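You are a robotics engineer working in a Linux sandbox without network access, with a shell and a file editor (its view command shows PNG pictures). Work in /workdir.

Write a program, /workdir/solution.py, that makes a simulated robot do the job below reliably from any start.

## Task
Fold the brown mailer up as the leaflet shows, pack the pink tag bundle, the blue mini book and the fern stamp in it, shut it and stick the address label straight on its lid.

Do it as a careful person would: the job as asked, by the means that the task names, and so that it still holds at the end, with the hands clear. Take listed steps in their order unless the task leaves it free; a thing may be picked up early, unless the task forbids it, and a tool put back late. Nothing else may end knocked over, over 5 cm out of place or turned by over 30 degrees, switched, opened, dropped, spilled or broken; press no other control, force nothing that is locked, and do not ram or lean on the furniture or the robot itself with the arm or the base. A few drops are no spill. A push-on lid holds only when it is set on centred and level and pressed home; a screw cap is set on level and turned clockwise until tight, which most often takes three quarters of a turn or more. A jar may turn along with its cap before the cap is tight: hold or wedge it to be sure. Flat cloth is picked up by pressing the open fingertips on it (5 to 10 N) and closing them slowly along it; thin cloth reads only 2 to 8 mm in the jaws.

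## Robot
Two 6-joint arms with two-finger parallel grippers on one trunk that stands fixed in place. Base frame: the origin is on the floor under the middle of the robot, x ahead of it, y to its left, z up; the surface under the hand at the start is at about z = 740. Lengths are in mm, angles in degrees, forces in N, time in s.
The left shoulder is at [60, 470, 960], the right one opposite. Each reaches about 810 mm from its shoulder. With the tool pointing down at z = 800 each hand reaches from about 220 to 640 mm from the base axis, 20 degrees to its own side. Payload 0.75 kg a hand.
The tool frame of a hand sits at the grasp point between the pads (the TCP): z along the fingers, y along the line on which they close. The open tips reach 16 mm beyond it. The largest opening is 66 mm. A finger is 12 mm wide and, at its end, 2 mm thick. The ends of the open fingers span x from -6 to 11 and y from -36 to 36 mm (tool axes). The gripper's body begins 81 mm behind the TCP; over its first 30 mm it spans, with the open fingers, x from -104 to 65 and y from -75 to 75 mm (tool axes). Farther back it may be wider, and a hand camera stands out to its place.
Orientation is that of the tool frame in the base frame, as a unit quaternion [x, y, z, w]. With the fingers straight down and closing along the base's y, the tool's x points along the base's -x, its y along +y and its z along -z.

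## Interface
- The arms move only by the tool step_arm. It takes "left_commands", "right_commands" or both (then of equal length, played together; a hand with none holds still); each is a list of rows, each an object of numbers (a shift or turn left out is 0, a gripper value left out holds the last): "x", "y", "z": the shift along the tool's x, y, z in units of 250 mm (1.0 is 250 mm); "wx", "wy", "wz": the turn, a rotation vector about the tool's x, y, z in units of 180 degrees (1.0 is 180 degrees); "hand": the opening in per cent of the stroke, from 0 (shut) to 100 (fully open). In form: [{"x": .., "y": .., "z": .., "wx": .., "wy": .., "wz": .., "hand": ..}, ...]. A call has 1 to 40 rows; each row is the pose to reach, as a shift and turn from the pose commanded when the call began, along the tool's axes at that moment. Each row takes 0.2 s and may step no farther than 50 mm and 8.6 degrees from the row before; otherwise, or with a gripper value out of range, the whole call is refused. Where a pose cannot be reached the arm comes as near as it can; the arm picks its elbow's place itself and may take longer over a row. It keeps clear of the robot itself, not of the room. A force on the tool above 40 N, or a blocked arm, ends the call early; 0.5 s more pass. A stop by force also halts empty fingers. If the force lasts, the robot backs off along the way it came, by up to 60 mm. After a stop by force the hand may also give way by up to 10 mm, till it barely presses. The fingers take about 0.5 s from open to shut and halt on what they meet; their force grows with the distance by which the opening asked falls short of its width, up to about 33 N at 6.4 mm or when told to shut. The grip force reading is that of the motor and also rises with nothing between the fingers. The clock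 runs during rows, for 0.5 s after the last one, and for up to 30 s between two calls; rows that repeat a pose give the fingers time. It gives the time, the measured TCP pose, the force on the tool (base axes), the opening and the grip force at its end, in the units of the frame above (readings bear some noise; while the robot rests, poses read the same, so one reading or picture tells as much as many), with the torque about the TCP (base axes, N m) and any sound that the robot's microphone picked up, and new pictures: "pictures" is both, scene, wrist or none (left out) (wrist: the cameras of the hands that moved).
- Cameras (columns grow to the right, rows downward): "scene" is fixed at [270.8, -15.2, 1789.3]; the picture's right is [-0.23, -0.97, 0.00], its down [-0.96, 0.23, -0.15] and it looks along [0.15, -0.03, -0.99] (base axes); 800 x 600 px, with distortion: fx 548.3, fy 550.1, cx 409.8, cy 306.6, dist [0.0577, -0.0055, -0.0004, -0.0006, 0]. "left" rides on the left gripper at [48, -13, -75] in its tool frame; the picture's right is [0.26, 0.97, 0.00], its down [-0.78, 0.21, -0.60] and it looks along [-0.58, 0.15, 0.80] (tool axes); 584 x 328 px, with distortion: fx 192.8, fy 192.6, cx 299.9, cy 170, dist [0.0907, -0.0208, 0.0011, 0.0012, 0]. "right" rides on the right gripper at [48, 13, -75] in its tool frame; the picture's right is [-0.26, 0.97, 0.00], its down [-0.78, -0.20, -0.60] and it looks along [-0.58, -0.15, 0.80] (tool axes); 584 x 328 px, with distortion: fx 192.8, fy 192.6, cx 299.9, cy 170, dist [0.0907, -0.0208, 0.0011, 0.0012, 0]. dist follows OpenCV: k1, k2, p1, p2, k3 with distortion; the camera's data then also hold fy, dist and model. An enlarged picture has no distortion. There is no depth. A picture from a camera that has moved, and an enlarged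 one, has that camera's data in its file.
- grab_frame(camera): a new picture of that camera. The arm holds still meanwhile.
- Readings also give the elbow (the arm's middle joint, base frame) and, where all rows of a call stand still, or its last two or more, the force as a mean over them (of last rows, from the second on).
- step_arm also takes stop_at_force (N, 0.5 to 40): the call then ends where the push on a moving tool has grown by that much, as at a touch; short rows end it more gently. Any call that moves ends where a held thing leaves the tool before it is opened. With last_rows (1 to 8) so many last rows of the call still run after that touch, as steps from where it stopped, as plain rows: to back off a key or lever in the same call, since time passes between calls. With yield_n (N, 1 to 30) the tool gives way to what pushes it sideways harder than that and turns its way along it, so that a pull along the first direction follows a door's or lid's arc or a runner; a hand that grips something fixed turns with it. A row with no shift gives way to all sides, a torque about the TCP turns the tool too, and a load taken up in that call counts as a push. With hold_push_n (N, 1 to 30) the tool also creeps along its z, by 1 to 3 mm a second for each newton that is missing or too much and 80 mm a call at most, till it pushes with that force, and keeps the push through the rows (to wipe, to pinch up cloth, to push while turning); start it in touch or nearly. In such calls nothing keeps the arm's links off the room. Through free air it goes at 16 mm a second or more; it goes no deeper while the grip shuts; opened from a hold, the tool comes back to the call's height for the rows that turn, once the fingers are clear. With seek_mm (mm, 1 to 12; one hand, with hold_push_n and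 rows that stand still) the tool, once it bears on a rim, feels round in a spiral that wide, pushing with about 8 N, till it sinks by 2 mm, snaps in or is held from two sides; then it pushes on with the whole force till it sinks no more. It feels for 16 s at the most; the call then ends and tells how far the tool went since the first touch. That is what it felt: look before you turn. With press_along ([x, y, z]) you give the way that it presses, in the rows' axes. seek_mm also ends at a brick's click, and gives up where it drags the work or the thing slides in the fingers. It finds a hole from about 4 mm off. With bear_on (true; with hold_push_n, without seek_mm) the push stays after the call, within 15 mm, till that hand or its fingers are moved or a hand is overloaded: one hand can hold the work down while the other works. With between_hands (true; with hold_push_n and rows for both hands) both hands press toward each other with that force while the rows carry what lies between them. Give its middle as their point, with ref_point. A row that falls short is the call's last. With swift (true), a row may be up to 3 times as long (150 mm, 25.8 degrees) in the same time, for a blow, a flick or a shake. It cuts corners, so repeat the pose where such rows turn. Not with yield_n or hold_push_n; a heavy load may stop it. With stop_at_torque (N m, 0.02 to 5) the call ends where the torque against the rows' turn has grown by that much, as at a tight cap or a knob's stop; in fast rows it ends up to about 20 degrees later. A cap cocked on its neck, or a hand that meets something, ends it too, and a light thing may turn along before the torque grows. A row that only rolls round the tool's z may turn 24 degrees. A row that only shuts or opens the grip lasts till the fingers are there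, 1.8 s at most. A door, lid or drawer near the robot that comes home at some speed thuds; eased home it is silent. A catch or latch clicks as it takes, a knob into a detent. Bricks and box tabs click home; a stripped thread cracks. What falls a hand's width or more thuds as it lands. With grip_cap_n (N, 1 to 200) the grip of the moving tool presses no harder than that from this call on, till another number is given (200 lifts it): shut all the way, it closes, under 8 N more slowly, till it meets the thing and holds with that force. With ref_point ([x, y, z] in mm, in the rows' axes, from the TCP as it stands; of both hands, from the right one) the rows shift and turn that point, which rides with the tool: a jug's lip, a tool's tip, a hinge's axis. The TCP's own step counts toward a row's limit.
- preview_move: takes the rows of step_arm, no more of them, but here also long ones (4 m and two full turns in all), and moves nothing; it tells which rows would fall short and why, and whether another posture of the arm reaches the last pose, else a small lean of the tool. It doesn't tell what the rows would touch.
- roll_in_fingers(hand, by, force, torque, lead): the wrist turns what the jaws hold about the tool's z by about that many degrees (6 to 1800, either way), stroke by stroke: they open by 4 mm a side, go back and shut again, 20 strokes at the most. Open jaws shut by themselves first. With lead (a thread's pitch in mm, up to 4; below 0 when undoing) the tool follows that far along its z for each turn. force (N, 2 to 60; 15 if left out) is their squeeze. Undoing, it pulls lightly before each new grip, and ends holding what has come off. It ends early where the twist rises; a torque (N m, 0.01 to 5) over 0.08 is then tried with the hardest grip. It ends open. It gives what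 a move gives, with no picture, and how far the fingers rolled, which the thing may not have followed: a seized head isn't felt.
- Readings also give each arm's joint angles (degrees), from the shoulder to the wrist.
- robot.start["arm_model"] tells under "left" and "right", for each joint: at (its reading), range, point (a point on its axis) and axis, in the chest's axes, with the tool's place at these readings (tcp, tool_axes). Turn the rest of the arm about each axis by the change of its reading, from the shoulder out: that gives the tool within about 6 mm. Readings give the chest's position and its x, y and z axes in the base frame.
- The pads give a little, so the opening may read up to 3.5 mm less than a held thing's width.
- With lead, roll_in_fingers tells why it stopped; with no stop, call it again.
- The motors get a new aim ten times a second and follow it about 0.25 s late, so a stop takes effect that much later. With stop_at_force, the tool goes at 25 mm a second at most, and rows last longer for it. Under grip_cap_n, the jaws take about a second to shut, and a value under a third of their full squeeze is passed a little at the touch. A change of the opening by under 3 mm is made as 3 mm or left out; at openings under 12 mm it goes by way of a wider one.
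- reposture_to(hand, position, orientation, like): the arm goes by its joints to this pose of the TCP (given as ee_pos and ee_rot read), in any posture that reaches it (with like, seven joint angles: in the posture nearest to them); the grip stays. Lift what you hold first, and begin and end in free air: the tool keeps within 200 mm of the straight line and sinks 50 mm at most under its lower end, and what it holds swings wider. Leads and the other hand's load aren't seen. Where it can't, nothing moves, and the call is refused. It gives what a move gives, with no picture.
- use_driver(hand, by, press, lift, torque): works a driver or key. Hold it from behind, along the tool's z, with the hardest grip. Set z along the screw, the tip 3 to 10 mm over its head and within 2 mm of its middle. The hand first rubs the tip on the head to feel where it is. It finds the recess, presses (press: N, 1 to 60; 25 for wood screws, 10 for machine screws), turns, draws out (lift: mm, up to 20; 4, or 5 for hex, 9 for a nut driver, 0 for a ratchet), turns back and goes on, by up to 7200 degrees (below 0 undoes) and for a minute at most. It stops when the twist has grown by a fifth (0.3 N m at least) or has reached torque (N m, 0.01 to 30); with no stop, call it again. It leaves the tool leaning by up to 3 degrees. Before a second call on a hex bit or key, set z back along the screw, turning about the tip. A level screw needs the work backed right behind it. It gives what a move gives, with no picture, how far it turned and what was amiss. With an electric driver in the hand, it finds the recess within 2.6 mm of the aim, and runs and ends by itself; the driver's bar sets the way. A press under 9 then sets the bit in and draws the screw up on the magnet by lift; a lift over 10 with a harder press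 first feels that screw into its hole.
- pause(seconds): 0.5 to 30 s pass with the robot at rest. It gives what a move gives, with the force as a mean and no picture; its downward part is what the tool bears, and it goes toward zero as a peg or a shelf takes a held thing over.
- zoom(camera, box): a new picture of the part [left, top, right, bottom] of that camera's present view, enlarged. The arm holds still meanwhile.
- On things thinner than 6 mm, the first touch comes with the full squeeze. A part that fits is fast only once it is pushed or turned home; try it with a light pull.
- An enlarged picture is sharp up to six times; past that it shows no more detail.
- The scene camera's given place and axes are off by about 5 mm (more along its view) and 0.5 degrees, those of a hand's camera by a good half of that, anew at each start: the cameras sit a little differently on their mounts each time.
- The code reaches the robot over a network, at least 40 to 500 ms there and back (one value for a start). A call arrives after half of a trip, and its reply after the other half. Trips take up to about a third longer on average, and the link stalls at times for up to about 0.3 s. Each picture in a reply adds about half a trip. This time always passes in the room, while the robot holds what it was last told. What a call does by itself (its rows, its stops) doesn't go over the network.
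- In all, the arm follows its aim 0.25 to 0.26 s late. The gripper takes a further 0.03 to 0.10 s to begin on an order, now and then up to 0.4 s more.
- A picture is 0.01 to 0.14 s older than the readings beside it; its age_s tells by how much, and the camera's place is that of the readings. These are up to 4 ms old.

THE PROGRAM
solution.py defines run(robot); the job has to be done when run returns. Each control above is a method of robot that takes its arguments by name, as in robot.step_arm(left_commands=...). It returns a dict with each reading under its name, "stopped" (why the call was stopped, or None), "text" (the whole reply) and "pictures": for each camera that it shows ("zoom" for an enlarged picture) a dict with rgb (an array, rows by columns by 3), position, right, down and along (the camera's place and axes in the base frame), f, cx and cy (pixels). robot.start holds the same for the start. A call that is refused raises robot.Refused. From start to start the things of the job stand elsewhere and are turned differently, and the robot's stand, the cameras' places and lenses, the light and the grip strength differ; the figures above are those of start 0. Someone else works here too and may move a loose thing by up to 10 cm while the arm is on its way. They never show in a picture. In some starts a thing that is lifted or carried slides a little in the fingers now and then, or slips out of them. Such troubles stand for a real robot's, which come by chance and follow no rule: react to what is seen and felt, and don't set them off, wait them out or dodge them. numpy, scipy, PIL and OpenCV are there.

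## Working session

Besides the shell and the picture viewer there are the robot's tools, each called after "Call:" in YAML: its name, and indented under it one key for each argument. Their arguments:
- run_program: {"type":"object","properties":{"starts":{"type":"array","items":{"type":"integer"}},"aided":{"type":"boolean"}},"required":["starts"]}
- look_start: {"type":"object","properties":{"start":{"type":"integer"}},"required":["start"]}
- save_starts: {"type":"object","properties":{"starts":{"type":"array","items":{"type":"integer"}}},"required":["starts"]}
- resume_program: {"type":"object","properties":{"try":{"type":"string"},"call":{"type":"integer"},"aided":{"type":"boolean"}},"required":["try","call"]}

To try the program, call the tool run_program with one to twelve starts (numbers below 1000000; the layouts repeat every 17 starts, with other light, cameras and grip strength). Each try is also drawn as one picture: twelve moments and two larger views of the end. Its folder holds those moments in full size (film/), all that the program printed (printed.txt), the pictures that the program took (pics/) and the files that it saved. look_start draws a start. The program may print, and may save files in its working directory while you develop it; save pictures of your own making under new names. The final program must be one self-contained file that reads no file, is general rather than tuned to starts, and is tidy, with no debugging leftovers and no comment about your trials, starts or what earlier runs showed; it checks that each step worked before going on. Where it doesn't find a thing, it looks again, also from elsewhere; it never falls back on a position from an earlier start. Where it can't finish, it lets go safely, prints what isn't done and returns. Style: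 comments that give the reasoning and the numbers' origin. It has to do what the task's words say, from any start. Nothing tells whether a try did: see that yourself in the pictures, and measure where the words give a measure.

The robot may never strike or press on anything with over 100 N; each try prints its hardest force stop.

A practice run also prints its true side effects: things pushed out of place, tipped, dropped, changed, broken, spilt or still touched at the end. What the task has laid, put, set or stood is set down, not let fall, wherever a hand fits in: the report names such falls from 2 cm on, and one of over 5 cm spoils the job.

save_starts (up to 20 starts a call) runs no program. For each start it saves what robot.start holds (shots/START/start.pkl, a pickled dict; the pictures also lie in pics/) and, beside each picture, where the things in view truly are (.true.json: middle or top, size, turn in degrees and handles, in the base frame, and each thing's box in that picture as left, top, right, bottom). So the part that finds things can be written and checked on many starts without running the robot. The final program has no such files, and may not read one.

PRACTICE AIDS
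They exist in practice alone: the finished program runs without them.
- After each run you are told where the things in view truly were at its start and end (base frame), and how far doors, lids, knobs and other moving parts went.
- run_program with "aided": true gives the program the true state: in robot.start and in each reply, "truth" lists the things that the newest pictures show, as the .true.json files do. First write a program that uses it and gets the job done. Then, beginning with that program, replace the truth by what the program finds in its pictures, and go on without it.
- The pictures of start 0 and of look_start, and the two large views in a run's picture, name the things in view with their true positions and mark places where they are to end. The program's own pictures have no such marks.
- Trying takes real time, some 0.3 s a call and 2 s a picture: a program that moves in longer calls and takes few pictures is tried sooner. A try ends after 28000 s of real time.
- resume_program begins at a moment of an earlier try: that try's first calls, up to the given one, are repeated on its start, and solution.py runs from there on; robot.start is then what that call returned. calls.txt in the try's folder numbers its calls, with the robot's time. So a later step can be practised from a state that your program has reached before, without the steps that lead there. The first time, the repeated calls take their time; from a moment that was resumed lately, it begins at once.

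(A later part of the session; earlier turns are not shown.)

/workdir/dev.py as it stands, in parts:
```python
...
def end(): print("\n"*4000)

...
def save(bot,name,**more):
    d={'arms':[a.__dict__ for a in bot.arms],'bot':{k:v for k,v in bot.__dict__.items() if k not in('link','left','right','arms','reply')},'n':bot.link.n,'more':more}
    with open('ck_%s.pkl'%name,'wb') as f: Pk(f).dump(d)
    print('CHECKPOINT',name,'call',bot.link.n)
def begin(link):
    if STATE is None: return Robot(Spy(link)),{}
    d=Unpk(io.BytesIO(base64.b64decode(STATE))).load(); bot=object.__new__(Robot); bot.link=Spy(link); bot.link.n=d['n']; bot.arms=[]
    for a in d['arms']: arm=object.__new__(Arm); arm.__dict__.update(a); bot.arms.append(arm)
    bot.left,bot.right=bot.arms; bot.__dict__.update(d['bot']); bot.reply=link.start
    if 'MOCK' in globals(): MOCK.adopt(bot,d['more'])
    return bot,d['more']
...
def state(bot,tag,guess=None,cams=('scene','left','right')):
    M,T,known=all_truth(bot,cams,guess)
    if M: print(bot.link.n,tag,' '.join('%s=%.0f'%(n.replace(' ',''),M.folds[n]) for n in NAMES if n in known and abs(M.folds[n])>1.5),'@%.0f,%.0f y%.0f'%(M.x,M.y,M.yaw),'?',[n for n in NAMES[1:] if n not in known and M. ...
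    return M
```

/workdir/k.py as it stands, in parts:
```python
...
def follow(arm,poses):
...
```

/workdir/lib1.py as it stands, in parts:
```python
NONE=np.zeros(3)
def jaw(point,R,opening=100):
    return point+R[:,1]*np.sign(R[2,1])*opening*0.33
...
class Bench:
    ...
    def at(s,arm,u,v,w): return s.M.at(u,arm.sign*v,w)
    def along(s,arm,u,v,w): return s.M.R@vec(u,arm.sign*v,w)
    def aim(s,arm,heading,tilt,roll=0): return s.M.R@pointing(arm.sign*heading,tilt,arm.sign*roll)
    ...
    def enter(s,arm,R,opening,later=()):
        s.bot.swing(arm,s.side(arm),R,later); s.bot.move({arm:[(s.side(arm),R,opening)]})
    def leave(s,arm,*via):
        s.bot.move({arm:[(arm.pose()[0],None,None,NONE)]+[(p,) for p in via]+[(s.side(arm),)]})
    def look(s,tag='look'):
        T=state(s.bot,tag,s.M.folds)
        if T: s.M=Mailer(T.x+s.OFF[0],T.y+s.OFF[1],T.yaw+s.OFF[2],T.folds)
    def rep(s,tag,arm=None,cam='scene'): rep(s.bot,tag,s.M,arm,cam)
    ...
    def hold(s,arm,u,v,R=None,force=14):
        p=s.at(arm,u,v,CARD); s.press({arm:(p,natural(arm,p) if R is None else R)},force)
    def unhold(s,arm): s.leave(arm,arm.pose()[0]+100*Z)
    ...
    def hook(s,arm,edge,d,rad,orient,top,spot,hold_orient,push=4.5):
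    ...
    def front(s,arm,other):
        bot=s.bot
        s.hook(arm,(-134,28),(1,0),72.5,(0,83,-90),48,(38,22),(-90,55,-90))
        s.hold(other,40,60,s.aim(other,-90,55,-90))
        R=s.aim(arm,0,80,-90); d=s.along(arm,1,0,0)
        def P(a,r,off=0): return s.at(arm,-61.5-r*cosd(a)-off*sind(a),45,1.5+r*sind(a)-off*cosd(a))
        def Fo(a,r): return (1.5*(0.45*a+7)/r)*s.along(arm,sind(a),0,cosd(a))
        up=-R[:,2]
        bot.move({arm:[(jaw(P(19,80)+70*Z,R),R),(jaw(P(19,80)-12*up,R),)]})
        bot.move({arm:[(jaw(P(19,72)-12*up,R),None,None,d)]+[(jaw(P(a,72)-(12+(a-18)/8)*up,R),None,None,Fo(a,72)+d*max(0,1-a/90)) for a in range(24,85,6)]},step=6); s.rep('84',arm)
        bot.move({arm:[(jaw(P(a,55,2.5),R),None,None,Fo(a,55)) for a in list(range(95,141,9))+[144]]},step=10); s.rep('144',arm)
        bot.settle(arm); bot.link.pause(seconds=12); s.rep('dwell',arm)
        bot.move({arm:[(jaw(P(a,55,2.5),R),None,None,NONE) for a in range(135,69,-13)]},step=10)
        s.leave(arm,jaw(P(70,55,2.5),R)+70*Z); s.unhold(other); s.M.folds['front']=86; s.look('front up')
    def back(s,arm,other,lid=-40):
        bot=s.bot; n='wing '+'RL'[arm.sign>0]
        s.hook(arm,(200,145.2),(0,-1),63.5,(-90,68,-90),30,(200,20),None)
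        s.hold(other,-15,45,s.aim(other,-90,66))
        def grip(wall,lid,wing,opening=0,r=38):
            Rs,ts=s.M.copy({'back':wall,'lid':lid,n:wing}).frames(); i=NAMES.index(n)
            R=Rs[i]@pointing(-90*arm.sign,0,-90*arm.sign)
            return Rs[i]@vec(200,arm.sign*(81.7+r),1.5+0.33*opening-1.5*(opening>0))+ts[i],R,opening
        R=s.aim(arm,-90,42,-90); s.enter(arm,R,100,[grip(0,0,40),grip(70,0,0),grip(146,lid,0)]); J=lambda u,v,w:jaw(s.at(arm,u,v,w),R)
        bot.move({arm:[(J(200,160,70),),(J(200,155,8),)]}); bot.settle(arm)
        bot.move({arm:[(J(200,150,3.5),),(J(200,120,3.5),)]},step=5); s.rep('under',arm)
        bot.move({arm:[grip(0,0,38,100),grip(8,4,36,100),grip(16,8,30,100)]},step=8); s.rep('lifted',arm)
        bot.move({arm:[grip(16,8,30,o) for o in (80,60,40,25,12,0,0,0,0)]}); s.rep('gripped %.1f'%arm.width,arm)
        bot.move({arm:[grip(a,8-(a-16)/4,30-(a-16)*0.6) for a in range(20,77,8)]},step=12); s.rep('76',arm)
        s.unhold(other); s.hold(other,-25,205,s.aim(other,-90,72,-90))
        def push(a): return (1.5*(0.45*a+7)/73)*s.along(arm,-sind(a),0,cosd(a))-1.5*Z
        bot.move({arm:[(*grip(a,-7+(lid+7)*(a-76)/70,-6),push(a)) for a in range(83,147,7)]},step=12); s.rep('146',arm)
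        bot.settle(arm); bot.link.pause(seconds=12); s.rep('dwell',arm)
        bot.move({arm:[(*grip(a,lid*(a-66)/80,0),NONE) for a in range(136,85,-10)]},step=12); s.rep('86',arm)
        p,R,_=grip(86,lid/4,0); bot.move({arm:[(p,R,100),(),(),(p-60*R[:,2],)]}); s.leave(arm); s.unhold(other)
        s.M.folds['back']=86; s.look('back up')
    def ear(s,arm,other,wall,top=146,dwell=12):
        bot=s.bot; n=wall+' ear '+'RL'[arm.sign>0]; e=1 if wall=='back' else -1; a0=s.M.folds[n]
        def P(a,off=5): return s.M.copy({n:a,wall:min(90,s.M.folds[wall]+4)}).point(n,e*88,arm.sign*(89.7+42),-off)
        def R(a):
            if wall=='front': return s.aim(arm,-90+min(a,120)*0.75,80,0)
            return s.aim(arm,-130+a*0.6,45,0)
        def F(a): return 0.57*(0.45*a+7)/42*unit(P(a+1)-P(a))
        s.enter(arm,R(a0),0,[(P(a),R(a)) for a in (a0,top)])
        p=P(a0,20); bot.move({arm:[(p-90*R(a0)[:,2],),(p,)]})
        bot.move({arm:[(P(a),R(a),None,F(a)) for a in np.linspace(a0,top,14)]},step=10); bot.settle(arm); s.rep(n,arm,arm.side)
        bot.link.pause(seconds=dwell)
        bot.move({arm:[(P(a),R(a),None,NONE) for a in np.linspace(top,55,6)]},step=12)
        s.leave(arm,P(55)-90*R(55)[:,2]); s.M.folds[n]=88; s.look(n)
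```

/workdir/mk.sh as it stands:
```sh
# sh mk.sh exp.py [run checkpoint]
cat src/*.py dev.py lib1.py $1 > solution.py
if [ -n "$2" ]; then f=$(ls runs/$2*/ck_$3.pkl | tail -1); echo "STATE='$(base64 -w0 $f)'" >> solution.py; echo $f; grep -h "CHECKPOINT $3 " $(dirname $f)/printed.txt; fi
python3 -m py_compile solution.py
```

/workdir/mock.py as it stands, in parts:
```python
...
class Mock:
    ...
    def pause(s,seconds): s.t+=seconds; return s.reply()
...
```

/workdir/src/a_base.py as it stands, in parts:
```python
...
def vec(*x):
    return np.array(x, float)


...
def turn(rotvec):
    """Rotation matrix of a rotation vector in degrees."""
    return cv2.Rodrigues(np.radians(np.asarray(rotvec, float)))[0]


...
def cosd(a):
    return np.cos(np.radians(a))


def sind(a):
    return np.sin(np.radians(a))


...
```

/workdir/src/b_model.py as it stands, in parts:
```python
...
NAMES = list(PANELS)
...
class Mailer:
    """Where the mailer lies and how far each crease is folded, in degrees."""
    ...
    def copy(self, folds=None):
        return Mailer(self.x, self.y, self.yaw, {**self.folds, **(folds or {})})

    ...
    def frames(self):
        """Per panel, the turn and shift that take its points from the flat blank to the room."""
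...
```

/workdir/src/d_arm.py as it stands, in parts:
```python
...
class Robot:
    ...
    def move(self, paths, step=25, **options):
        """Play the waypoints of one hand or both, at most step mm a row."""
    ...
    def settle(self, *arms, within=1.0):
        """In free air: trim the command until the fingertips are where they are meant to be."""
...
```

```bash
cd /workdir && cat src/e_fit.py src/f_survey.py mock.py e14.py t5.py g.py p.sh
```

```text
# ---------------------------------------------------------------- fitting the model to pictures
def refine(residuals, x, sigma, scale, rounds=4):
    """Robust least squares from x, with a prior of width sigma about zero; also gives its spread."""
    for _ in range(rounds):
        r = residuals(x)
        J = np.array([(residuals(x + 0.01 * e) - r) / 0.01 for e in np.eye(len(x))]).T
        weight = 1 / (scale ** 2 + r ** 2)
        H = J.T @ (weight[:, None] * J) + np.diag(1 / sigma ** 2)
        x = x - np.linalg.solve(H, J.T @ (weight * r) + x / sigma ** 2)
    return x, np.sqrt(np.diag(np.linalg.inv(H)))


def is_card(tint):
    return (tint[..., 0] > 3.6) & (tint[..., 1] > 0) & (tint[..., 2] > 0.1)


def is_mat(tint):
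    return (tint[..., 0] > 3.3) & (tint[..., 1] < -0.1)


class Shot:
    """A picture as taken, which yields its true view once the camera's errors are known."""

    def __init__(self, picture, arm=None):
        self.given, self.arm = View(picture), arm
        self.tint = cv2.GaussianBlur(tints(self.given.rgb), (0, 0), 0.7)
        if arm:
            self.q = arm.q
            self.tcp, self.R = arm.chain(arm.q)[2:]

    def view(self, scene_error):
        if not self.arm:
            return self.given.moved(turn(scene_error[:3]), scene_error[3:], self.given.eye)
        p, R = self.arm.chain(self.q + self.arm.offsets)[2:]
        mount = self.arm.mount
        return self.given.moved(R @ turn(mount[:3]) @ self.R.T, p + R @ mount[3:] - self.tcp, self.tcp)


def rim_points(frames, eye, rims):
    """These rim points on the face that the eye sees, with the outward normal and the tangent."""
    R = frames[0][RIM_PANEL[rims]]
    p = np.einsum('nij,nj->ni', R, RIM_POINT[rims]) + frames[1][RIM_PANEL[rims]]
    face = R[:, :, 2]
    p = p + face * np.sign(np.sum((eye - p) * face, 1))[:, None] * CARD / 2
    normal = np.einsum('nij,nj->ni', R, RIM_NORMAL[rims])
    return p, normal, np.cross(face, normal)


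def rim_pixels(view, frames, rims):
    """Those of the rim points that lie in the picture, their pixels and their outward normals there."""
    p, normal, tangent = rim_points(frames, view.eye, rims)
    pixels = view.pixel(p)
    along = view.pixel(p + tangent) - pixels
    across = np.column_stack([-along[:, 1], along[:, 0]]) / (np.linalg.norm(along, axis=1)[:, None] + 1e-9)
    across *= np.sign(np.sum((view.pixel(p + normal) - pixels) * across, 1))[:, None]
    seen = view.inside(pixels, 4) & ((p - view.eye) @ view.R[:, 2] > 30)
    return rims[seen], pixels[seen], across[seen]


def edges_on_mat(shot, view, frames, reach):
    """Where card gives way to the green mat within reach pixels of each cut edge of the model."""
    rims, pixels, across = rim_pixels(view, frames, np.flatnonzero(RIM_CUT))
    if not len(rims):
        return rims, pixels, across
    s = np.arange(-reach - 2, reach + 2.1, 0.5)
    line = view.sample(pixels[:, None] + s[None, :, None] * across[:, None], shot.tint)
    s = s[4:-4]
    level = line[..., 1] + 0.5 * line[..., 0]
    score = (level[:, 2:-6] - level[:, 6:-2]) * is_card(line[:, :-8]) * is_mat(line[:, 8:])
    score = score * np.exp(-0.25 * (s / reach) ** 2)
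    near = np.abs(s - s[score.argmax(1), None]) < 1.6
    slope = np.maximum(0, -np.gradient(level, axis=1))[:, 4:-4] ** 2 * near + 1e-12
    pixels = pixels + ((slope * s).sum(1) / slope.sum(1))[:, None] * across
    found = score.max(1) > 0.15
    return rims[found], pixels[found], across[found]


def misfit(view, frames, edges):
    """Pixels by which the model misses each edge that was found."""
    rims, pixels, across = edges
    return np.sum((view.pixel(rim_points(frames, view.eye, rims)[0]) - pixels) * across, 1)


def trace_blank(shot, view, mailer):
    """The flat blank's edges in one picture, whose camera may be some degrees off."""
    frames = mailer.frames()
    about = shot.tcp if shot.arm else mailer.at(0, 0, 0)

    def shifted(x):
        return view.moved(turn(x[:3]), x[3:], about)
    x = np.zeros(6)
    for reach in (30, 22, 16, 10, 6, 4, 3, 2, 2) if shot.arm else (10, 6, 4, 3, 2, 2):
        edges = edges_on_mat(shot, shifted(x), frames, reach)
        if len(edges[0]) < 40:
            return None
        x, _ = refine(lambda x: misfit(shifted(x), frames, edges), x, vec(3, 3, 3, 8, 8, 8), max(0.6, reach / 2))
    good = np.abs(misfit(shifted(x), frames, edges)) < 1
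    return [part[good] for part in edges] if good.mean() > 0.7 else None


def find_blank(shot):
    """Rough place of the flat blank: where its outline has card inside and the mat outside."""
    cell = 3.0
    xs, ys = np.arange(-150, 900, cell), np.arange(-600, 600, cell)
    tint = tints(shot.given.plan(xs, ys, TABLE + CARD))
    mat, card = is_mat(tint).astype(np.float32), is_card(tint).astype(np.float32)
    span = np.arange(-120, 121) * cell
    offsets = np.stack(np.meshgrid(span, span, indexing='ij'), -1)
    best = (0, None)
    for yaw in range(-90, 91, 3):
        blank = (FLAT[flat_cell(*np.moveaxis(offsets @ turn(Z * yaw)[:2, :2], -1, 0))] >= 0).astype(np.float32)
        outside = cv2.dilate(blank, np.ones((9, 9))) - blank
        inside = blank - cv2.erode(blank, np.ones((9, 9)))
        score = (cv2.matchTemplate(mat, outside - blank, cv2.TM_CCORR)
                 + 0.3 * cv2.matchTemplate(card, inside, cv2.TM_CCORR)) / outside.sum()
        row, col = np.unravel_index(score.argmax(), score.shape)
        if score[row, col] > best[0]:
            best = (score[row, col], Mailer(xs[row + 120], ys[col + 120], yaw))
    return best[1] if best[0] > 0.4 else None


def calibrate(traced, mailer, arms):
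    """Fit the blank's place, the joints' offsets and all cameras' errors to the traced edges.

    The priors are the task's figures: joints some degrees off, cameras half a degree and 5 mm.
    """
    def apply(x):
        for arm, part in zip(arms, (x[9:21], x[21:33])):
            arm.offsets, arm.mount = part[:6], part[6:]
        return Mailer(mailer.x + x[0], mailer.y + x[1], mailer.yaw + x[2]), x[3:9]

    def residuals(x):
        blank, scene_error = apply(x)
        frames = blank.frames()
        return np.concatenate([misfit(shot.view(scene_error), frames, edges) for shot, edges in traced])
    sigma = np.r_[20, 20, 5, [0.5] * 3, [5] * 3, np.tile(np.r_[[2.5] * 6, [0.3] * 3, [3] * 3], 2)]
    x = np.zeros(33)
    for scale in (20, 6, 2):
        x, _ = refine(residuals, x, sigma, scale, 3)
    return (*apply(x), np.median(np.abs(residuals(x))))


# ---------------------------------------------------------------- first look
def park(bot, *arms):
    """Hands out to the sides, clear of the table and of the scene camera's view."""
    for arm in arms:
        bot.swing(arm, vec(250, arm.sign * 520, 1080), pointing(0, 90))


def shoot(bot, arm=None):
    camera = arm.side if arm else 'scene'
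    return Shot(bot.link.grab_frame(camera=camera)['pictures'][camera], arm)


def survey(bot):
    """Find the flat blank, and use it as a target to measure the errors of arms and cameras."""
    park(bot, *bot.arms)
    shot = shoot(bot)
    mailer = find_blank(shot)
    edges = mailer and trace_blank(shot, shot.given, mailer)
    if not edges:
        raise Failed('the flat mailer is not in sight')
    traced = [(shot, edges)]
    for arm in bot.arms:
        s = arm.sign
        # Postures like those of the work: from the side, the front and the back, rolled both ways.
        for x, y, heading, tilt, roll in ((310, 200, -60, 88, 0), (310, 170, -90, 60, 80), (270, 40, -10, 70, 80),
                                          (270, 60, 0, 75, 0), (320, -30, -60, 75, -70), (340, 130, -90, 55, -90),
                                          (440, 130, -130, 70, -60), (430, 120, -140, 75, 10), (370, 120, -90, 70, 0)):
            bot.swing(arm, vec(x, s * y, 880), pointing(s * heading, tilt, s * roll))
            bot.note(bot.link.pause(seconds=0.5))
            shot = shoot(bot, arm)
            edges = trace_blank(shot, shot.view(None), mailer)
            if edges:
                traced.append((shot, edges))
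        park(bot, arm)
    mailer, bot.scene_error, spread = calibrate(traced, mailer, bot.arms)
    print([len(t[1][0]) for t in traced],spread)
    return mailer
"""kinematic stand-in: python3 mock.py start  (runs solution.py; checks row limits, reach; renders a crude picture)"""
import sys,pickle,json,copy,numpy as np,cv2
G={'__name__':'__main__'}; exec(compile(open('solution.py').read(),'solution.py','exec'),G); globals().update({k:v for k,v in G.items() if k[0]!='_'})
class Refused(Exception): pass
G['STIFFNESS']*=1e6
def hand_pts(w):
    P=[]
    for z in (-81,-111): P+=[(x,y,z) for x in(-22,22) for y in(-75,-37,0,37,75)]+[(x,y,z) for x in(-104,-60,65) for y in(-28,28)]
    P+=[(x,y,-200) for x in(-35,35) for y in(-35,35)]
    for sg in(1,-1): P+=[(x,sg*(w/2+y),z) for x,y,z in((-17,25,-46),(36,25,-46),(-10,14,-15),(22,14,-15))]
    return np.array(P,float)
WARN={}
def warn(k,v,n):
    if k not in WARN or n>WARN[k]+3: print('MOCK call',n,k,v)
    WARN[k]=n
class Mock:
    Refused=Refused
    def __init__(s,k):
        s.start=pickle.load(open(f'shots/{k}/start.pkl','rb')); T=json.load(open(f'shots/{k}/pics/000_scene.true.json'))
        if isinstance(T,dict): T=[v for v in T.values() if isinstance(v,list)][0]
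        s.start['truth']=s.truth=T; s.M=true_mailer(s.start); s.t=0; s.n=0; s.n0=0
        s.arms={h:Arm(h,s.start) for h in('left','right')}; s.mount={}
        for h,a in s.arms.items():
            a.w=66; p=s.start['pictures'][h]; tcp,R=a.tool
            s.mount[h]=(R.T@(p['position']-tcp),R.T@np.column_stack([p['right'],p['down'],p['along']])); a.aim=a.q
    def adopt(s,bot,more):
        for a in bot.arms:
            b=s.arms[a.side]; b.q=a.q.copy(); b.told=a.told; b.aim=b.solve(a.told[0]+a.told[1]@TIP,a.told[1],a.q)
        s.n0=bot.link.n
        if 'M' in more: s.M=more['M']
    def pic(s,c):
        p=dict(s.start['pictures'][c])
        if c!='scene':
            a=s.arms[c]; tcp,R=a.chain(a.q)[2:]; p['position']=tcp+R@s.mount[c][0]; p['right'],p['down'],p['along']=(R@s.mount[c][1]).T
        v=View(p); h,w=p['rgb'].shape[:2]; px=np.stack(np.meshgrid(np.arange(w),np.arange(h)),-1).reshape(-1,2)
        i,_=s.M.hits(v.eye,v.eye+v.rays(px)); p['rgb']=np.where(i[:,None]>=0,[170,140,100],[50,100,75]).astype(np.uint8).reshape(h,w,3); return p
    def reply(s,cams=()):
        r={'t':round(s.t,1),'stopped':None,'text':'t: 0','pictures':{c:s.pic(c) for c in cams},'truth':s.truth}; s.n+=1
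        for h,a in s.arms.items():
            p,R=a.chain(a.q)[2:]
            r.update({h+'_ee_pos':p,h+'_ee_rot':Rot.from_matrix(R).as_quat(),h+'_joint angles':np.insert(a.q,2,0),h+'_gripper_width':a.w,h+'_contact_force':[0,0,0],h+'_grasp_force':0,h+'_mean force':[0,0,0]})
        return r
    def land(s,a,p,R,like):
        q=a.solve(p+R@TIP,R,like)
        if q is None or a.margin(q)<-3: raise Refused('unreachable %s %s'%(a.side,p))
        if np.abs(q-a.aim).max()>25 and like is a.aim: print('MOCK: joint jump',a.side,(q-a.aim).round())
        P=p+hand_pts(a.w)@R.T; n=s.n+s.n0+1
        if abs(q[4])<14: warn(a.side+' singular',q.round(),n)
        if a.margin(q)<4: warn(a.side+' limit',q.round(),n)
        m=(P[:,0]<190)&(P[:,2]<840)
        if m.any(): warn(a.side+' platform',P[m][0].round(),n)
        if P[:-16,2].min()<762: warn(a.side+' low',P[P[:,2].argmin()].round(),n)
        a.P=P
        for o in s.arms.values():
            if o is not a and hasattr(o,'P') and np.linalg.norm(P[:,None]-o.P,axis=2).min()<30: warn('hands near',np.linalg.norm(P[:,None]-o.P,axis=2).min().round(),n)
        d=q-a.aim; a.way=np.where(abs(d)>1e-3,np.sign(d),a.way); a.aim=q; a.told=(p,R); sag,band=a.lag(q); a.q=np.clip(a.q,q+sag-band,q+sag+band)
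    def step_arm(s,pictures=None,**k):
        for h,a in s.arms.items():
            rows=k.get(h+'_commands')
            if not rows: continue
            assert 1<=len(rows)<=40; p0,R0=a.told
            for r in rows:
                p=p0+R0@vec(r['x'],r['y'],r['z'])*250; R=R0@turn(vec(r['wx'],r['wy'],r['wz'])*180)
                if np.linalg.norm(p-a.told[0])>50 or np.linalg.norm(turn_of(R@a.told[1].T))>8.6: raise Refused('row too long %s %s'%(p-a.told[0],turn_of(R@a.told[1].T)))
                s.land(a,p,R,a.aim); a.w=r['hand']*.66
            n=len(rows)
        s.t+=0.2*n+0.7
        return s.reply([h for h in s.arms if k.get(h+'_commands')]*(pictures in('wrist','both'))+['scene']*(pictures in('scene','both')))
    def reposture_to(s,hand,position,orientation,like):
        s.land(s.arms[hand],vec(*position),Rot.from_quat(orientation).as_matrix(),np.array(like)[JOINTS]); s.t+=2.5; return s.reply()
    def pause(s,seconds): s.t+=seconds; return s.reply()
    def preview_move(s,**k): return {'text':'ok'}
    def grab_frame(s,camera): s.n+=1; return {'text':'','pictures':{camera:s.pic(camera)},'truth':s.truth}
    def zoom(s,camera,box): s.n+=1; return {'text':'','pictures':{'zoom':s.pic(camera)},'truth':s.truth}
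if __name__=='__main__':
    G['end']=lambda:None
    for k in sys.argv[1:]:
        m=Mock(int(k)); G['MOCK']=m; import os; os.makedirs('/tmp/mock',exist_ok=True); os.chdir('/tmp/mock'); G['run'](m); os.chdir('/workdir'); print('start',k,'t',round(m.t),'calls',m.n)
def run(link):
    bot,S=begin(link); L,Rr=bot.left,bot.right
    try:
        b=Bench(bot,S['M'],S['OFF'])
        b.drag(Mailer(395,-15,0))
        b.front(L,Rr); save(bot,'front',M=b.M,OFF=b.OFF)
        b.drag(Mailer(300,-15,0)); save(bot,'B',M=b.M,OFF=b.OFF)
        b.back(L,Rr); save(bot,'back',M=b.M,OFF=b.OFF)
    except Exception as e: print('FAILED',traceback.format_exc()[-500:])
    end()
import glob,pickle,json,sys,time
exec(''.join(open(f).read() for f in sorted(glob.glob('src/*.py'))))
from util import grid
def layout(k):
    T=json.load(open(f'shots/{k}/pics/000_scene.true.json'))
    if isinstance(T,dict): T=[v for v in T.values() if isinstance(v,list)][0]
    for c in('left','right'):
        U=json.load(open(f'shots/{k}/pics/000_{c}.true.json'))
        if isinstance(U,dict): U=[v for v in U.values() if isinstance(v,list)][0]
        T+=U
    return {t['name']:t for t in T}
if __name__=='__main__':
  ims=[]
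  for k in range(17):
    T=layout(k); im=np.full((330,480,3),255,np.uint8); P=lambda p:np.int32([[(480-q[1])/2,(780-q[0])/2] for q in p])
    m=T['brown mailer']; M=Mailer(*m['centre'][:2],m['yaw']+90)
    for n,p in PANELS.items(): cv2.polylines(im,[P([M.at(u,v,0) for u,v in p[3]])],True,(60,100,150))
    for n,c in (('pink tag bundle',(200,0,255)),('blue mini book',(255,0,0)),('fern stamp',(0,130,0)),('address label',(0,0,0))):
        if n not in T: print(k,'no',n); continue
        t=T[n]; R=turn(Z*t['yaw']); sz=t['size']; c0=vec(*t['centre'])
        cv2.polylines(im,[P([c0+R@vec(a*sz[0]/2,b*sz[1]/2,0) for a,b in((1,1),(1,-1),(-1,-1),(-1,1))])],True,c,2)
        if n=='address label': cv2.polylines(im,[P([c0+R@vec(a*60,38+b*60,0) for a,b in((1,1),(1,-1),(-1,-1),(-1,1))])],True,c,2)
    cv2.line(im,(0,297),(480,297),(0,0,0)); cv2.putText(im,str(k),(5,20),0,.7,(0,0,0)); cv2.rectangle(im,(0,0),(479,329),(150,150,150)); ims.append(im)
  grid(ims,5,'view/g.png',0.75)
# usage: g.py run pattern cols scale [start [end [step]]]
import sys,glob
from util import *
run=sorted(glob.glob('runs/'+(sys.argv[1] if sys.argv[1]!='last' else '')+'*'))[-1]
fs=sorted(glob.glob(f'{run}/pics/{sys.argv[2]}.png'))
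a=[int(x) for x in sys.argv[5:]]+[None]*3
fs=fs[a[0]:a[1]:a[2]]
print(run,len(fs))
grid(fs,int(sys.argv[3]),'view/g.png',float(sys.argv[4]))
d=$(ls -d runs/${1}* | tail -1); echo $d; grep -v '^$' $d/printed.txt | cut -c1-${2:-260}
```

View /workdir/start0/pics/000_scene.png

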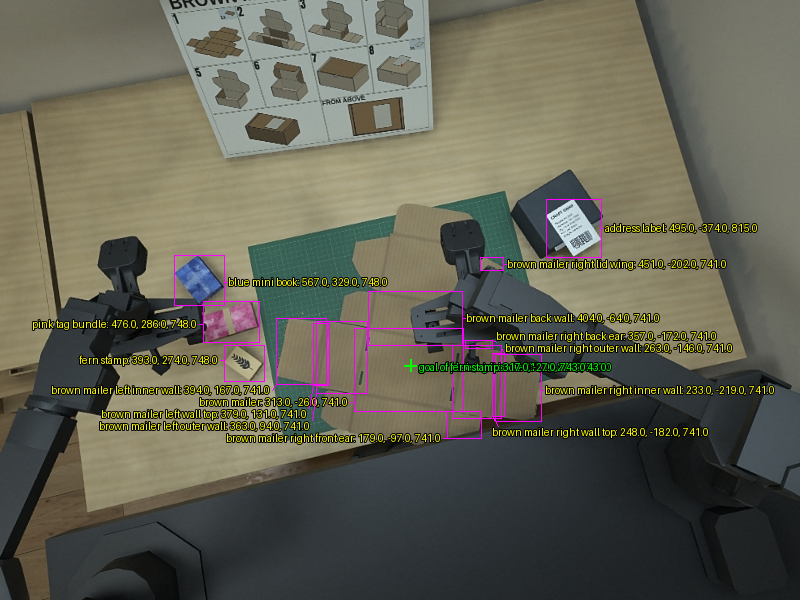

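```bash
cd /workdir && ls runs runs/021*/ && tail -60 runs/021*/printed.txt | grep -v '^$' ; grep -v '^$' runs/021*/printed.txt | cut -c1-200; grep -v '^$' runs/022*/printed.txt | cut -c1-200
```

```text
runs:
002_start0
003_start0
004_start11
005_start11
006_start11
006_start2
007_start11
008_start11
009_start11
010_start11
011_start11
012_start11
013_start11
014_start11
014_start16
014_start2
015_start11
015_start16
015_start2
016_start16
017_start16
018_start16
019_start16
020_start16
021_start16
022_start16

runs/021_start16/:
calls.txt
ck_B.pkl
ck_back.pkl
ck_front.pkl
film
film.png
pics
printed.txt
solution.py
  drag err [-1.9 -3.3  0. ] [0.9 2.3 0. ]
  drag err [-3.3 -2.5  0. ] [-1.3  2.1  0. ]
  drag err [-3.8 -3.   0. ] [-2.8  1.7  0. ]
  drag err [-0.7 -3.   0. ] [-1.5  1.4  0. ]
91 look   @393,-22,742 y-1 t0
  hook [-1.8  2.2 -0.2] [-1.   2.1  0.5] [16.6  9.3 -2.8] [-7.6  0.9  0.3]
108 hooked  front=2 @391,-21,741 y-3 t0
112 look   @390,-21,741 y-3 t0
  hook [-2.2  2.4  0.8] [-1.9  3.1  0.6] [ 2.1  6.1 -5.1] [-8.7 -1.9 -0.1]
129 hooked  front=44 @389,-22,741 y-5 t0
133 look   @389,-23,742 y-6 t0
142 84  tip [-37.  42.  58.] err [-4.1 -3.4 -0.4] F [-9.  6.  1.] front=79 @391,-22,741 y-7 t0
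144 144  tip [13. 43. 45.] err [-0.6 -2.3  3.5] F [-8.  5.  5.] front=135 @393,-22,741 y-8 t0
149 dwell  tip [13. 45. 42.] err [-0.9 -0.1  0.2] F [-0. -3.  2.] front=136 frontearL=-4 frontearR=-4 @393,-22,741 y-8 t0
153 front up   @393,-22,742 y-8 t0
CHECKPOINT front call 153
  drag err [ 1.8 -0.9 -0. ] [ 2.  -1.2 -0. ]
165 look   @314,-13,742 y-4 t0
  drag err [ 1.   0.7 -0. ] [1.7 0.9 0. ]
177 look   @304,-18,741 y-2 t0
CHECKPOINT B call 177
  hook [-0.7  0.3 -1.7] [-0.5 -0.8 -0.4] [-0.1 -0.   1.1] [-1.7  4.1 -0.3]
194 hooked  wingL=31 @302,-13,742 y-1 t0
198 look   @303,-13,742 y-1 t0
213 under  tip [201. 101.  28.] err [ 0.8  2.9 -0.4] F [-7.  5.  2.] front=80 wingL=17 @303,-12,741 y-1 t0
215 lifted  tip [171. 102.  87.] err [-2.  3. -4.] F [ 7. -3. -5.] back=15 front=80 lid=8 wingL=30 @303,-12,741 y-1 t0
217 gripped 1.8  tip [183. 119.  63.] err [-0.7  4.2 -2.3] F [-5.  2.  3.] back=14 front=80 lid=9 wingL=31 @304,-12,741 y-2 t0
219 76  tip [112. 126. 127.] err [ 6.1  6.9 -4.7] F [-2.  1.  0.] back=71 front=80 @304,-12,742 y-2 t0
227 146  tip [-12. 127. 115.] err [0.8 7.3 8.7] F [-2. 16. 13.] wingL=-4 @287,-14,741 y-3 t0
232 dwell  tip [ -8. 122. 105.] err [ 4.9  2.2 -0.9] F [-4. 27. 12.] backearL=-9 backearR=-9 @296,-19,741 y-5 t0
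234 86  tip [ 85. 112. 133.] err [ 2.6 -7.9 -4.9] F [-4.  8.  7.] lid=-11 wingL=6 @299,-20,741 y-6 t0
238 back up  wingL=6 @300,-20,741 y-6 t0
CHECKPOINT back call 238
241 look front=79 back=77 lid=-10 wingL=6 @300,-20 y-6 ? []
254 front ear L  tip [-36.  58.  33.] err [ 0.5 -0.9  1. ] F [-2. -4. -3.] back=77 front=116 @312,-23,742 y-9 t0
260 front ear L front=80 back=77 lid=-13 outerL=-4 topL=13 @312,-23 y-10 ? ['front ear L', 'wing L']
268 back ear L  tip [39. 60. 32.] err [ 1.2  1.3 -0.8] F [ 4. -5. -4.] back=67 backearL=135 front=80 @312,-23,742 y-10 t0
274 back ear L front=80 back=65 lid=-8 wingL=6 outerL=-5 topL=15 @313,-23 y-10 ? ['front ear L', 'back ear L']
NOTE 285 right hand out of reach, approached as far as the arm can: row 10 (row 10: the arm would meet the robot's body; short by 13.0 mm and 0.0 degrees)
290 front ear R  tip [-36. -61.  29.] err [-0.6 -2.  -1.4] F [-2.  3. -2.] back=67 backearL=80 front=119 @325,-25,742 y-6 t0
296 front ear R front=80 back=67 lid=-13 backearL=80 wingL=6 @331,-26 y-5 ? ['back ear R']
301 back ear R  tip [ 43. -58.  35.] err [ 0.3  0.2 -0.7] F [-3. -6.  4.] back=64 backearR=139 @331,-26,742 y-5 t0
307 back ear R front=80 back=64 lid=-13 backearL=80 wingL=7 outerR=-5 topR=14 @331,-26 y-5 ? ['front ear R', 'back ear R']
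311 look front=81 back=63 lid=-11 wingL=7 backearR=83 @331,-27 y-5 ? ['back ear L']
CHECKPOINT ears call 311
```

View /workdir/runs/022_start16/film.png

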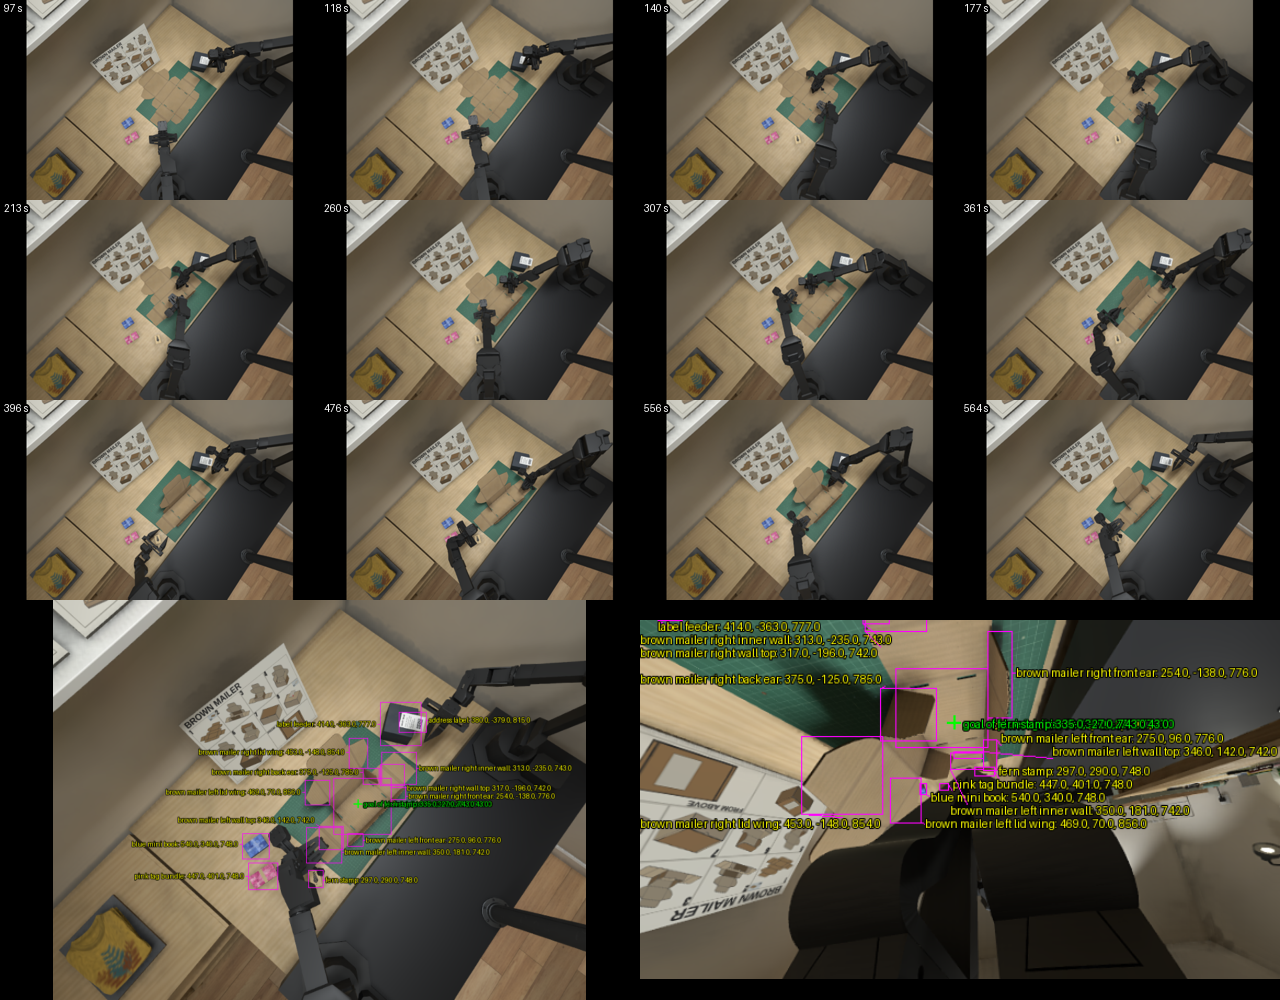

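```bash
cd /workdir && python3 - <<'E'
s=open('lib1.py').read()
s=s[:s.index("    def ear(s")]
s=s.replace("def back(s,arm,other,lid=-40):","def back(s,arm,other,lid=-18,top=150):")
s=s.replace("grip(146,lid,0)","grip(top,lid,0)").replace("(a-76)/70,-6),push(a)) for a in range(83,147,7)]","(a-76)/(top-76),-6),push(a)) for a in np.linspace(83,top,11)]")
s=s.replace("s.rep('dwell',arm)\n        bot.move({arm:[(*grip","s.rep('dwell',arm); state(bot,'dwell',dict(back=top,lid=lid))\n        bot.move({arm:[(*grip")
s+='''    def refront(s,arm,other,top=152):
        bot=s.bot
        s.hold(other,40,60,s.aim(other,-90,55,-90))
        R=s.aim(arm,0,80,-90)
        def P(a,r,off=0): return s.at(arm,-61.5-r*cosd(a)-off*sind(a),45,1.5+r*sind(a)-off*cosd(a))
        def Fo(a,r): return (1.5*(0.45*a+7)/r)*s.along(arm,sind(a),0,cosd(a))
        s.enter(arm,R,100,[(jaw(P(75,55,2.5),R),R)])
        bot.move({arm:[(jaw(P(75,55,2.5),R)+70*Z,),(jaw(P(75,55,2.5),R),)]})
        bot.move({arm:[(jaw(P(a,55,2.5),R),None,None,Fo(a,55)) for a in np.linspace(90,top,8)]},step=10)
        bot.settle(arm); bot.link.pause(seconds=12); s.rep('dwell',arm)
        bot.move({arm:[(jaw(P(a,55,2.5),R),None,None,NONE) for a in range(135,79,-11)]},step=10)
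        s.leave(arm,jaw(P(80,55,2.5),R)+70*Z); s.unhold(other); s.M.folds['front']=86; s.look('front up')
    def ear_pose(s,arm,wall,a,lean,t,opening=0,h=42,r=40):
        n=wall+' ear '+'RL'[arm.sign>0]; e=1 if wall=='back' else -1; i=NAMES.index(n); sg=arm.sign
        Rs,ts=s.M.copy({n:a,wall:lean}).frames()
        z=vec(-e*sind(t),-sg*cosd(t),0); x=vec(-e*cosd(t),sg*sind(t),0)
        return Rs[i]@vec(e*(61.5+h),sg*(89.7+r),1.5)+ts[i],Rs[i]@np.column_stack([x,np.cross(z,x),z]),opening
    def ear(s,arm,wall,top=145,dwell=12):
        bot=s.bot; n=wall+' ear '+'RL'[arm.sign>0]; t=57 if wall=='back' else 80; w0=s.M.folds[wall]; w1=min(w0,83)
        P=lambda a,o=0:s.ear_pose(arm,wall,a,w0+(w1-w0)*min(1,a/80),t,o)
        p,R,_=P(20); s.enter(arm,R,75,[P(a) for a in (20,60,100,top)])
        bot.move({arm:[(p-100*R[:,2],),(p-30*R[:,2],),(p,)]}); bot.settle(arm); s.rep('straddle',arm,arm.side)
        bot.move({arm:[P(20,o) for o in (50,30,15,0,0,0)]}); s.rep('grip %.1f'%arm.width,arm,arm.side)
        bot.move({arm:[P(a) for a in np.linspace(30,top,13)]},step=12); bot.settle(arm); s.rep(n,arm,arm.side)
        bot.link.pause(seconds=dwell); state(bot,'dwell',{**s.M.folds,n:top})
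        bot.move({arm:[P(a) for a in np.linspace(top-10,88,6)]},step=12)
        p,R,_=P(88); bot.move({arm:[(p,R,40),(),(),(p-70*R[:,2],)]}); s.leave(arm,p-70*R[:,2]+40*Z); s.M.folds[n]=88; s.look(n)
    def strip(s,arm,other):
        bot=s.bot; k='RL'[arm.sign>0]; spot=(-10,55); ho=(90,96,0)
        ho=(-90,84,180)
        s.hook(arm,(10,243.4),(0,-1),73,(-90,68,90),48,spot,ho)
        s.hold(other,*spot,s.aim(other,*ho))
        R=s.aim(arm,-90,62,90); J=lambda v,w:(jaw(s.at(arm,10,v,w),R),)
        s.enter(arm,R,100,[(J(232,8)[0],R),(J(115,112)[0],R)])
        bot.move({arm:[J(255,70),J(252,10)]}); bot.settle(arm)
        path=[(232,8),(222,22),(205,55),(180,85),(145,105),(115,112)]
        for p in path: bot.move({arm:[J(*p)]},step=8); s.rep('2a %s'%(p,),arm,other.side)
        bot.move({arm:[J(*p) for p in path[-2:1:-1]]+[J(235,70)]},step=12); s.look('curled')
        def U(v,w,tilt=55,o=100):
            R=s.aim(arm,-90,tilt,90); return s.at(arm,-15,v,w)-R[:,1]*np.sign(R[2,1])*o*.33,R,o
        def D(v,w,tilt,o):
            R=s.aim(arm,-90,tilt,90); return s.at(arm,-15,v,w)+R[:,1]*np.sign(R[:,1]@s.along(arm,0,-1,0))*o*.33,R,o
        bot.move({arm:[U(235,70),U(205,62)]})
        for p in [(160,80),(130,95),(100,103),(70,102),(45,92)]: bot.move({arm:[U(*p)]},step=8); s.rep('2b %s'%(p,),arm,other.side)
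        for p in [(96,48,66,100),(96,42,78,80),(96,42,84,45),(96,42,89,20),(96,42,89,0)]: bot.move({arm:[D(*p),()]},step=6); s.rep('2c %s %.1f'%(p,arm.width),arm,other.side)
        bot.link.pause(seconds=2); state(bot,'pinched',s.M.folds)
        p,R,_=D(96,42,89,20); bot.move({arm:[(p,R,50),(),(),(p+80*Z,)]}); s.leave(arm); s.unhold(other)
        s.M.folds.update({'outer '+k:90,'top '+k:90,'inner '+k:90}); s.look('strip')
'''
open('lib1.py','w').write(s)
E
cat > e16.py <<'E'
def run(link):
    bot,S=begin(link); L,Rr=bot.left,bot.right
    try:
        b=Bench(bot,S['M'],S['OFF']); b.M.folds.update(front=80)
        b.refront(L,Rr)
        b.back(L,Rr); save(bot,'back',M=b.M,OFF=b.OFF)
        for arm,other in ((L,Rr),(Rr,L)):
            b.hold(other,-15,140,b.aim(other,-90,66,0),force=10)
            for wall in ('front','back'): b.ear(arm,wall)
            b.unhold(other)
        b.look(); save(bot,'ears',M=b.M,OFF=b.OFF)
        b.strip(L,Rr); save(bot,'stripL',M=b.M,OFF=b.OFF)
    except Exception as e: print('FAILED',traceback.format_exc()[-500:])
    end()
E
sh mk.sh e16.py 021 B && python3 mock.py 16 | grep -v '@332' | cut -c1-200
```

```text
runs/021_start16/ck_B.pkl
CHECKPOINT B call 177
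  hook [-0.1  0.1 -0.1] [-0.1  0.1 -0.1] [-0.1  0.1 -0.1] [-0.1 -0.1 -0.1]
CHECKPOINT back call 246
MOCK call 275 left singular [ 46.  22. 118.  54.  13. -61.]
MOCK: joint jump left [  2.  -0.  -1. -22.  -0.  28.]
MOCK: joint jump left [  2.   1.  -1. -20.   2.  26.]
MOCK call 275 hands near 20.0
MOCK call 316 right singular [ 44.  19. 124.  62.  13. -69.]
MOCK: joint jump right [  2.  -0.  -1. -32.  -1.  38.]
MOCK: joint jump right [  2.   1.  -1. -29.   2.  34.]
MOCK call 316 hands near 22.0
CHECKPOINT ears call 331
  hook [-0.1  0.1 -0.1] [-0.1  0.1 -0.1] [-0.2  0.2 -0.1] [-0.3  0.  -0.1]
MOCK call 385 hands near 29.0
MOCK call 387 left limit [  59.   30.   97. -172.  -45.   54.]
FAILED ),(96,42,84,45),(96,42,89,20),(96,42,89,0)]: bot.move({arm:[D(*p),()]},step=6); s.rep('2c %s %.1f'%(p,arm.width),arm,other.side)
                                                                                      ~~~~~~~~^^^^^^^^^^^^^^^^^^^^^^^^^
  File "solution.py", line 424, in move
    rows = self.plan(paths, step)
  File "solution.py", line 417, in plan
    raise Failed('the %s hand cannot reach %s' % (arm.side, np.round(goal[arm][0])))
Failed: the left hand cannot reach [288.  76. 782.]

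start 16 t 379 calls 211
```

```bash
cd /workdir && cat > /tmp/a.py <<'E'
exec(open('k.py').read()); exec(open('lib1.py').read())
class B: pass
for xc,yc,yaw in ((300,-15,0),(320,-15,0),(300,-15,-8),(300,-15,8)):
  b=Bench(B(),Mailer(xc,yc,yaw,dict(front=86,back=84,lid=-10)),None)
  for arm in (L,Rr):
    def D(v,w,tilt,o,roll=90):
        R=b.aim(arm,-90,tilt,roll); return b.at(arm,-15,v,w)+R[:,1]*np.sign(R[:,1]@b.along(arm,0,-1,0))*o*.33,R,o
    P=[D(240,10,62,100),D(160,60,55,100),D(96,48,66,100),D(96,42,78,80),D(96,42,84,45),D(96,42,89,20)]
    print(xc,yaw,arm.side,follow(arm,P))
    for t in (57,62,66):
      P=[b.ear_pose(arm,'back',a,83,t) for a in np.linspace(20,145,26)]
      print('   ear',t,follow(arm,P)[:1])
E
python3 /tmp/a.py
```

```text
300 0 left ['margin -65 j5 23..52 j4 1..71 j6 152..240 elbow 95', 'margin -4 j5 -52..-23 j4 -179..-109 j6 -28..60 elbow 95']
   ear 57 ['margin 11 j5 10..93 j4 -38..56 j6 -75..121 elbow 48']
   ear 62 ['margin 14 j5 18..89 j4 -28..40 j6 -59..121 elbow 52']
   ear 66 ['margin 16 j5 25..85 j4 -21..30 j6 -49..119 elbow 55']
300 0 right ['margin -63 j5 24..48 j4 1..72 j6 145..238 elbow 102', 'margin -4 j5 -48..-24 j4 -179..-108 j6 -35..58 elbow 102']
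   ear 57 ['margin 18 j5 8..86 j4 -42..60 j6 -83..123 elbow 62']
   ear 62 ['margin 20 j5 16..82 j4 -29..43 j6 -66..121 elbow 65']
   ear 66 ['margin 22 j5 22..79 j4 -23..33 j6 -55..120 elbow 67']
320 0 left ['margin -63 j5 25..53 j4 1..66 j6 155..238 elbow 92', 'margin -4 j5 -53..-25 j4 -179..-114 j6 -25..58 elbow 92']
   ear 57 ['margin 8 j5 12..95 j4 -37..53 j6 -73..119 elbow 42']
   ear 62 ['margin 11 j5 20..91 j4 -27..38 j6 -58..118 elbow 46']
   ear 66 ['margin 13 j5 26..87 j4 -21..29 j6 -50..117 elbow 50']
320 0 right ['margin -61 j5 26..50 j4 1..67 j6 149..236 elbow 99', 'margin -4 j5 -50..-26 j4 -179..-113 j6 -31..56 elbow 99']
   ear 57 ['margin 16 j5 10..87 j4 -40..57 j6 -81..120 elbow 57']
   ear 62 ['margin 18 j5 18..84 j4 -28..41 j6 -65..119 elbow 60']
   ear 66 ['margin 20 j5 24..81 j4 -22..32 j6 -56..117 elbow 63']
300 -8 left ['margin -55 j5 30..53 j4 1..59 j6 154..230 elbow 93', 'margin -4 j5 -53..-30 j4 -179..-121 j6 -26..50 elbow 93']
   ear 57 ['margin 11 j5 13..89 j4 -36..50 j6 -78..115 elbow 49']
   ear 62 ['margin 14 j5 21..86 j4 -27..38 j6 -65..114 elbow 52']
   ear 66 ['margin 15 j5 28..84 j4 -21..30 j6 -57..112 elbow 54']
300 -8 right ['margin -73 j5 19..48 j4 0..94 j6 137..248 elbow 103', 'margin -5 j5 -48..-19 j4 -180..-86 j6 -43..68 elbow 103']
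   ear 57 ['margin 17 j5 5..89 j4 -46..69 j6 -83..129 elbow 61']
   ear 62 ['margin 20 j5 13..84 j4 -31..46 j6 -59..128 elbow 65']
   ear 66 ['margin 22 j5 20..81 j4 -23..33 j6 -46..127 elbow 68']
300 8 left ['margin -75 j5 16..51 j4 0..91 j6 145..250 elbow 95', 'margin -5 j5 -51..-16 j4 -180..-89 j6 -35..70 elbow 96']
   ear 57 ['margin 10 j5 7..96 j4 -42..62 j6 -72..128 elbow 46']
   ear 62 ['margin 14 j5 15..91 j4 -29..39 j6 -49..127 elbow 52']
   ear 66 ['margin 16 j5 22..87 j4 -22..28 j6 -38..127 elbow 56']
300 8 right ['margin -53 j5 31..49 j4 1..60 j6 149..228 elbow 100', 'margin -4 j5 -49..-31 j4 -179..-120 j6 -31..48 elbow 100']
   ear 57 ['margin 18 j5 11..83 j4 -39..54 j6 -84..117 elbow 63']
   ear 62 ['margin 20 j5 19..80 j4 -28..41 j6 -71..115 elbow 65']
   ear 66 ['margin 22 j5 25..78 j4 -22..32 j6 -62..113 elbow 66']
```

```bash
cd /workdir && python3 - <<'E'
s=open('lib1.py').read()
s=s.replace("t=57 if wall=='back'","t=61 if wall=='back'").replace("h=42,r=40","h=42,r=43")
s=s.replace("R=s.aim(arm,-90,tilt,90); return s.at(arm,-15,v,w)+R","R=s.aim(arm,-90,tilt,90)@turn(-Y*max(0,tilt-66)*.4); return s.at(arm,-15,v,w)+R")
open('lib1.py','w').write(s)
E
sed -i 's/b.hold(other,-15,140,b.aim(other,-90,66,0),force=10)/b.hold(other,-15,200,b.aim(other,-90,70,0),force=10)/' e16.py
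sh mk.sh e16.py 021 B && python3 mock.py 16 | grep -v '@332' | cut -c1-200
```

```text
runs/021_start16/ck_B.pkl
CHECKPOINT B call 177
  hook [-0.1  0.1 -0.1] [-0.1  0.1 -0.1] [-0.1  0.1 -0.1] [-0.1 -0.1 -0.1]
CHECKPOINT back call 246
MOCK call 275 left singular [ 50.  22. 116.  18.  14. -15.]
MOCK call 316 right singular [ 48.  19. 123.  19.  13. -15.]
CHECKPOINT ears call 331
  hook [-0.1  0.1 -0.1] [-0.1  0.1 -0.1] [-0.2  0.2 -0.1] [-0.3  0.  -0.1]
MOCK call 385 hands near 29.0
MOCK call 397 hands near 20.0
MOCK call 398 left limit [  43.    5.  106. -171.  -74.   40.]
CHECKPOINT stripL call 402
start 16 t 390 calls 225
```

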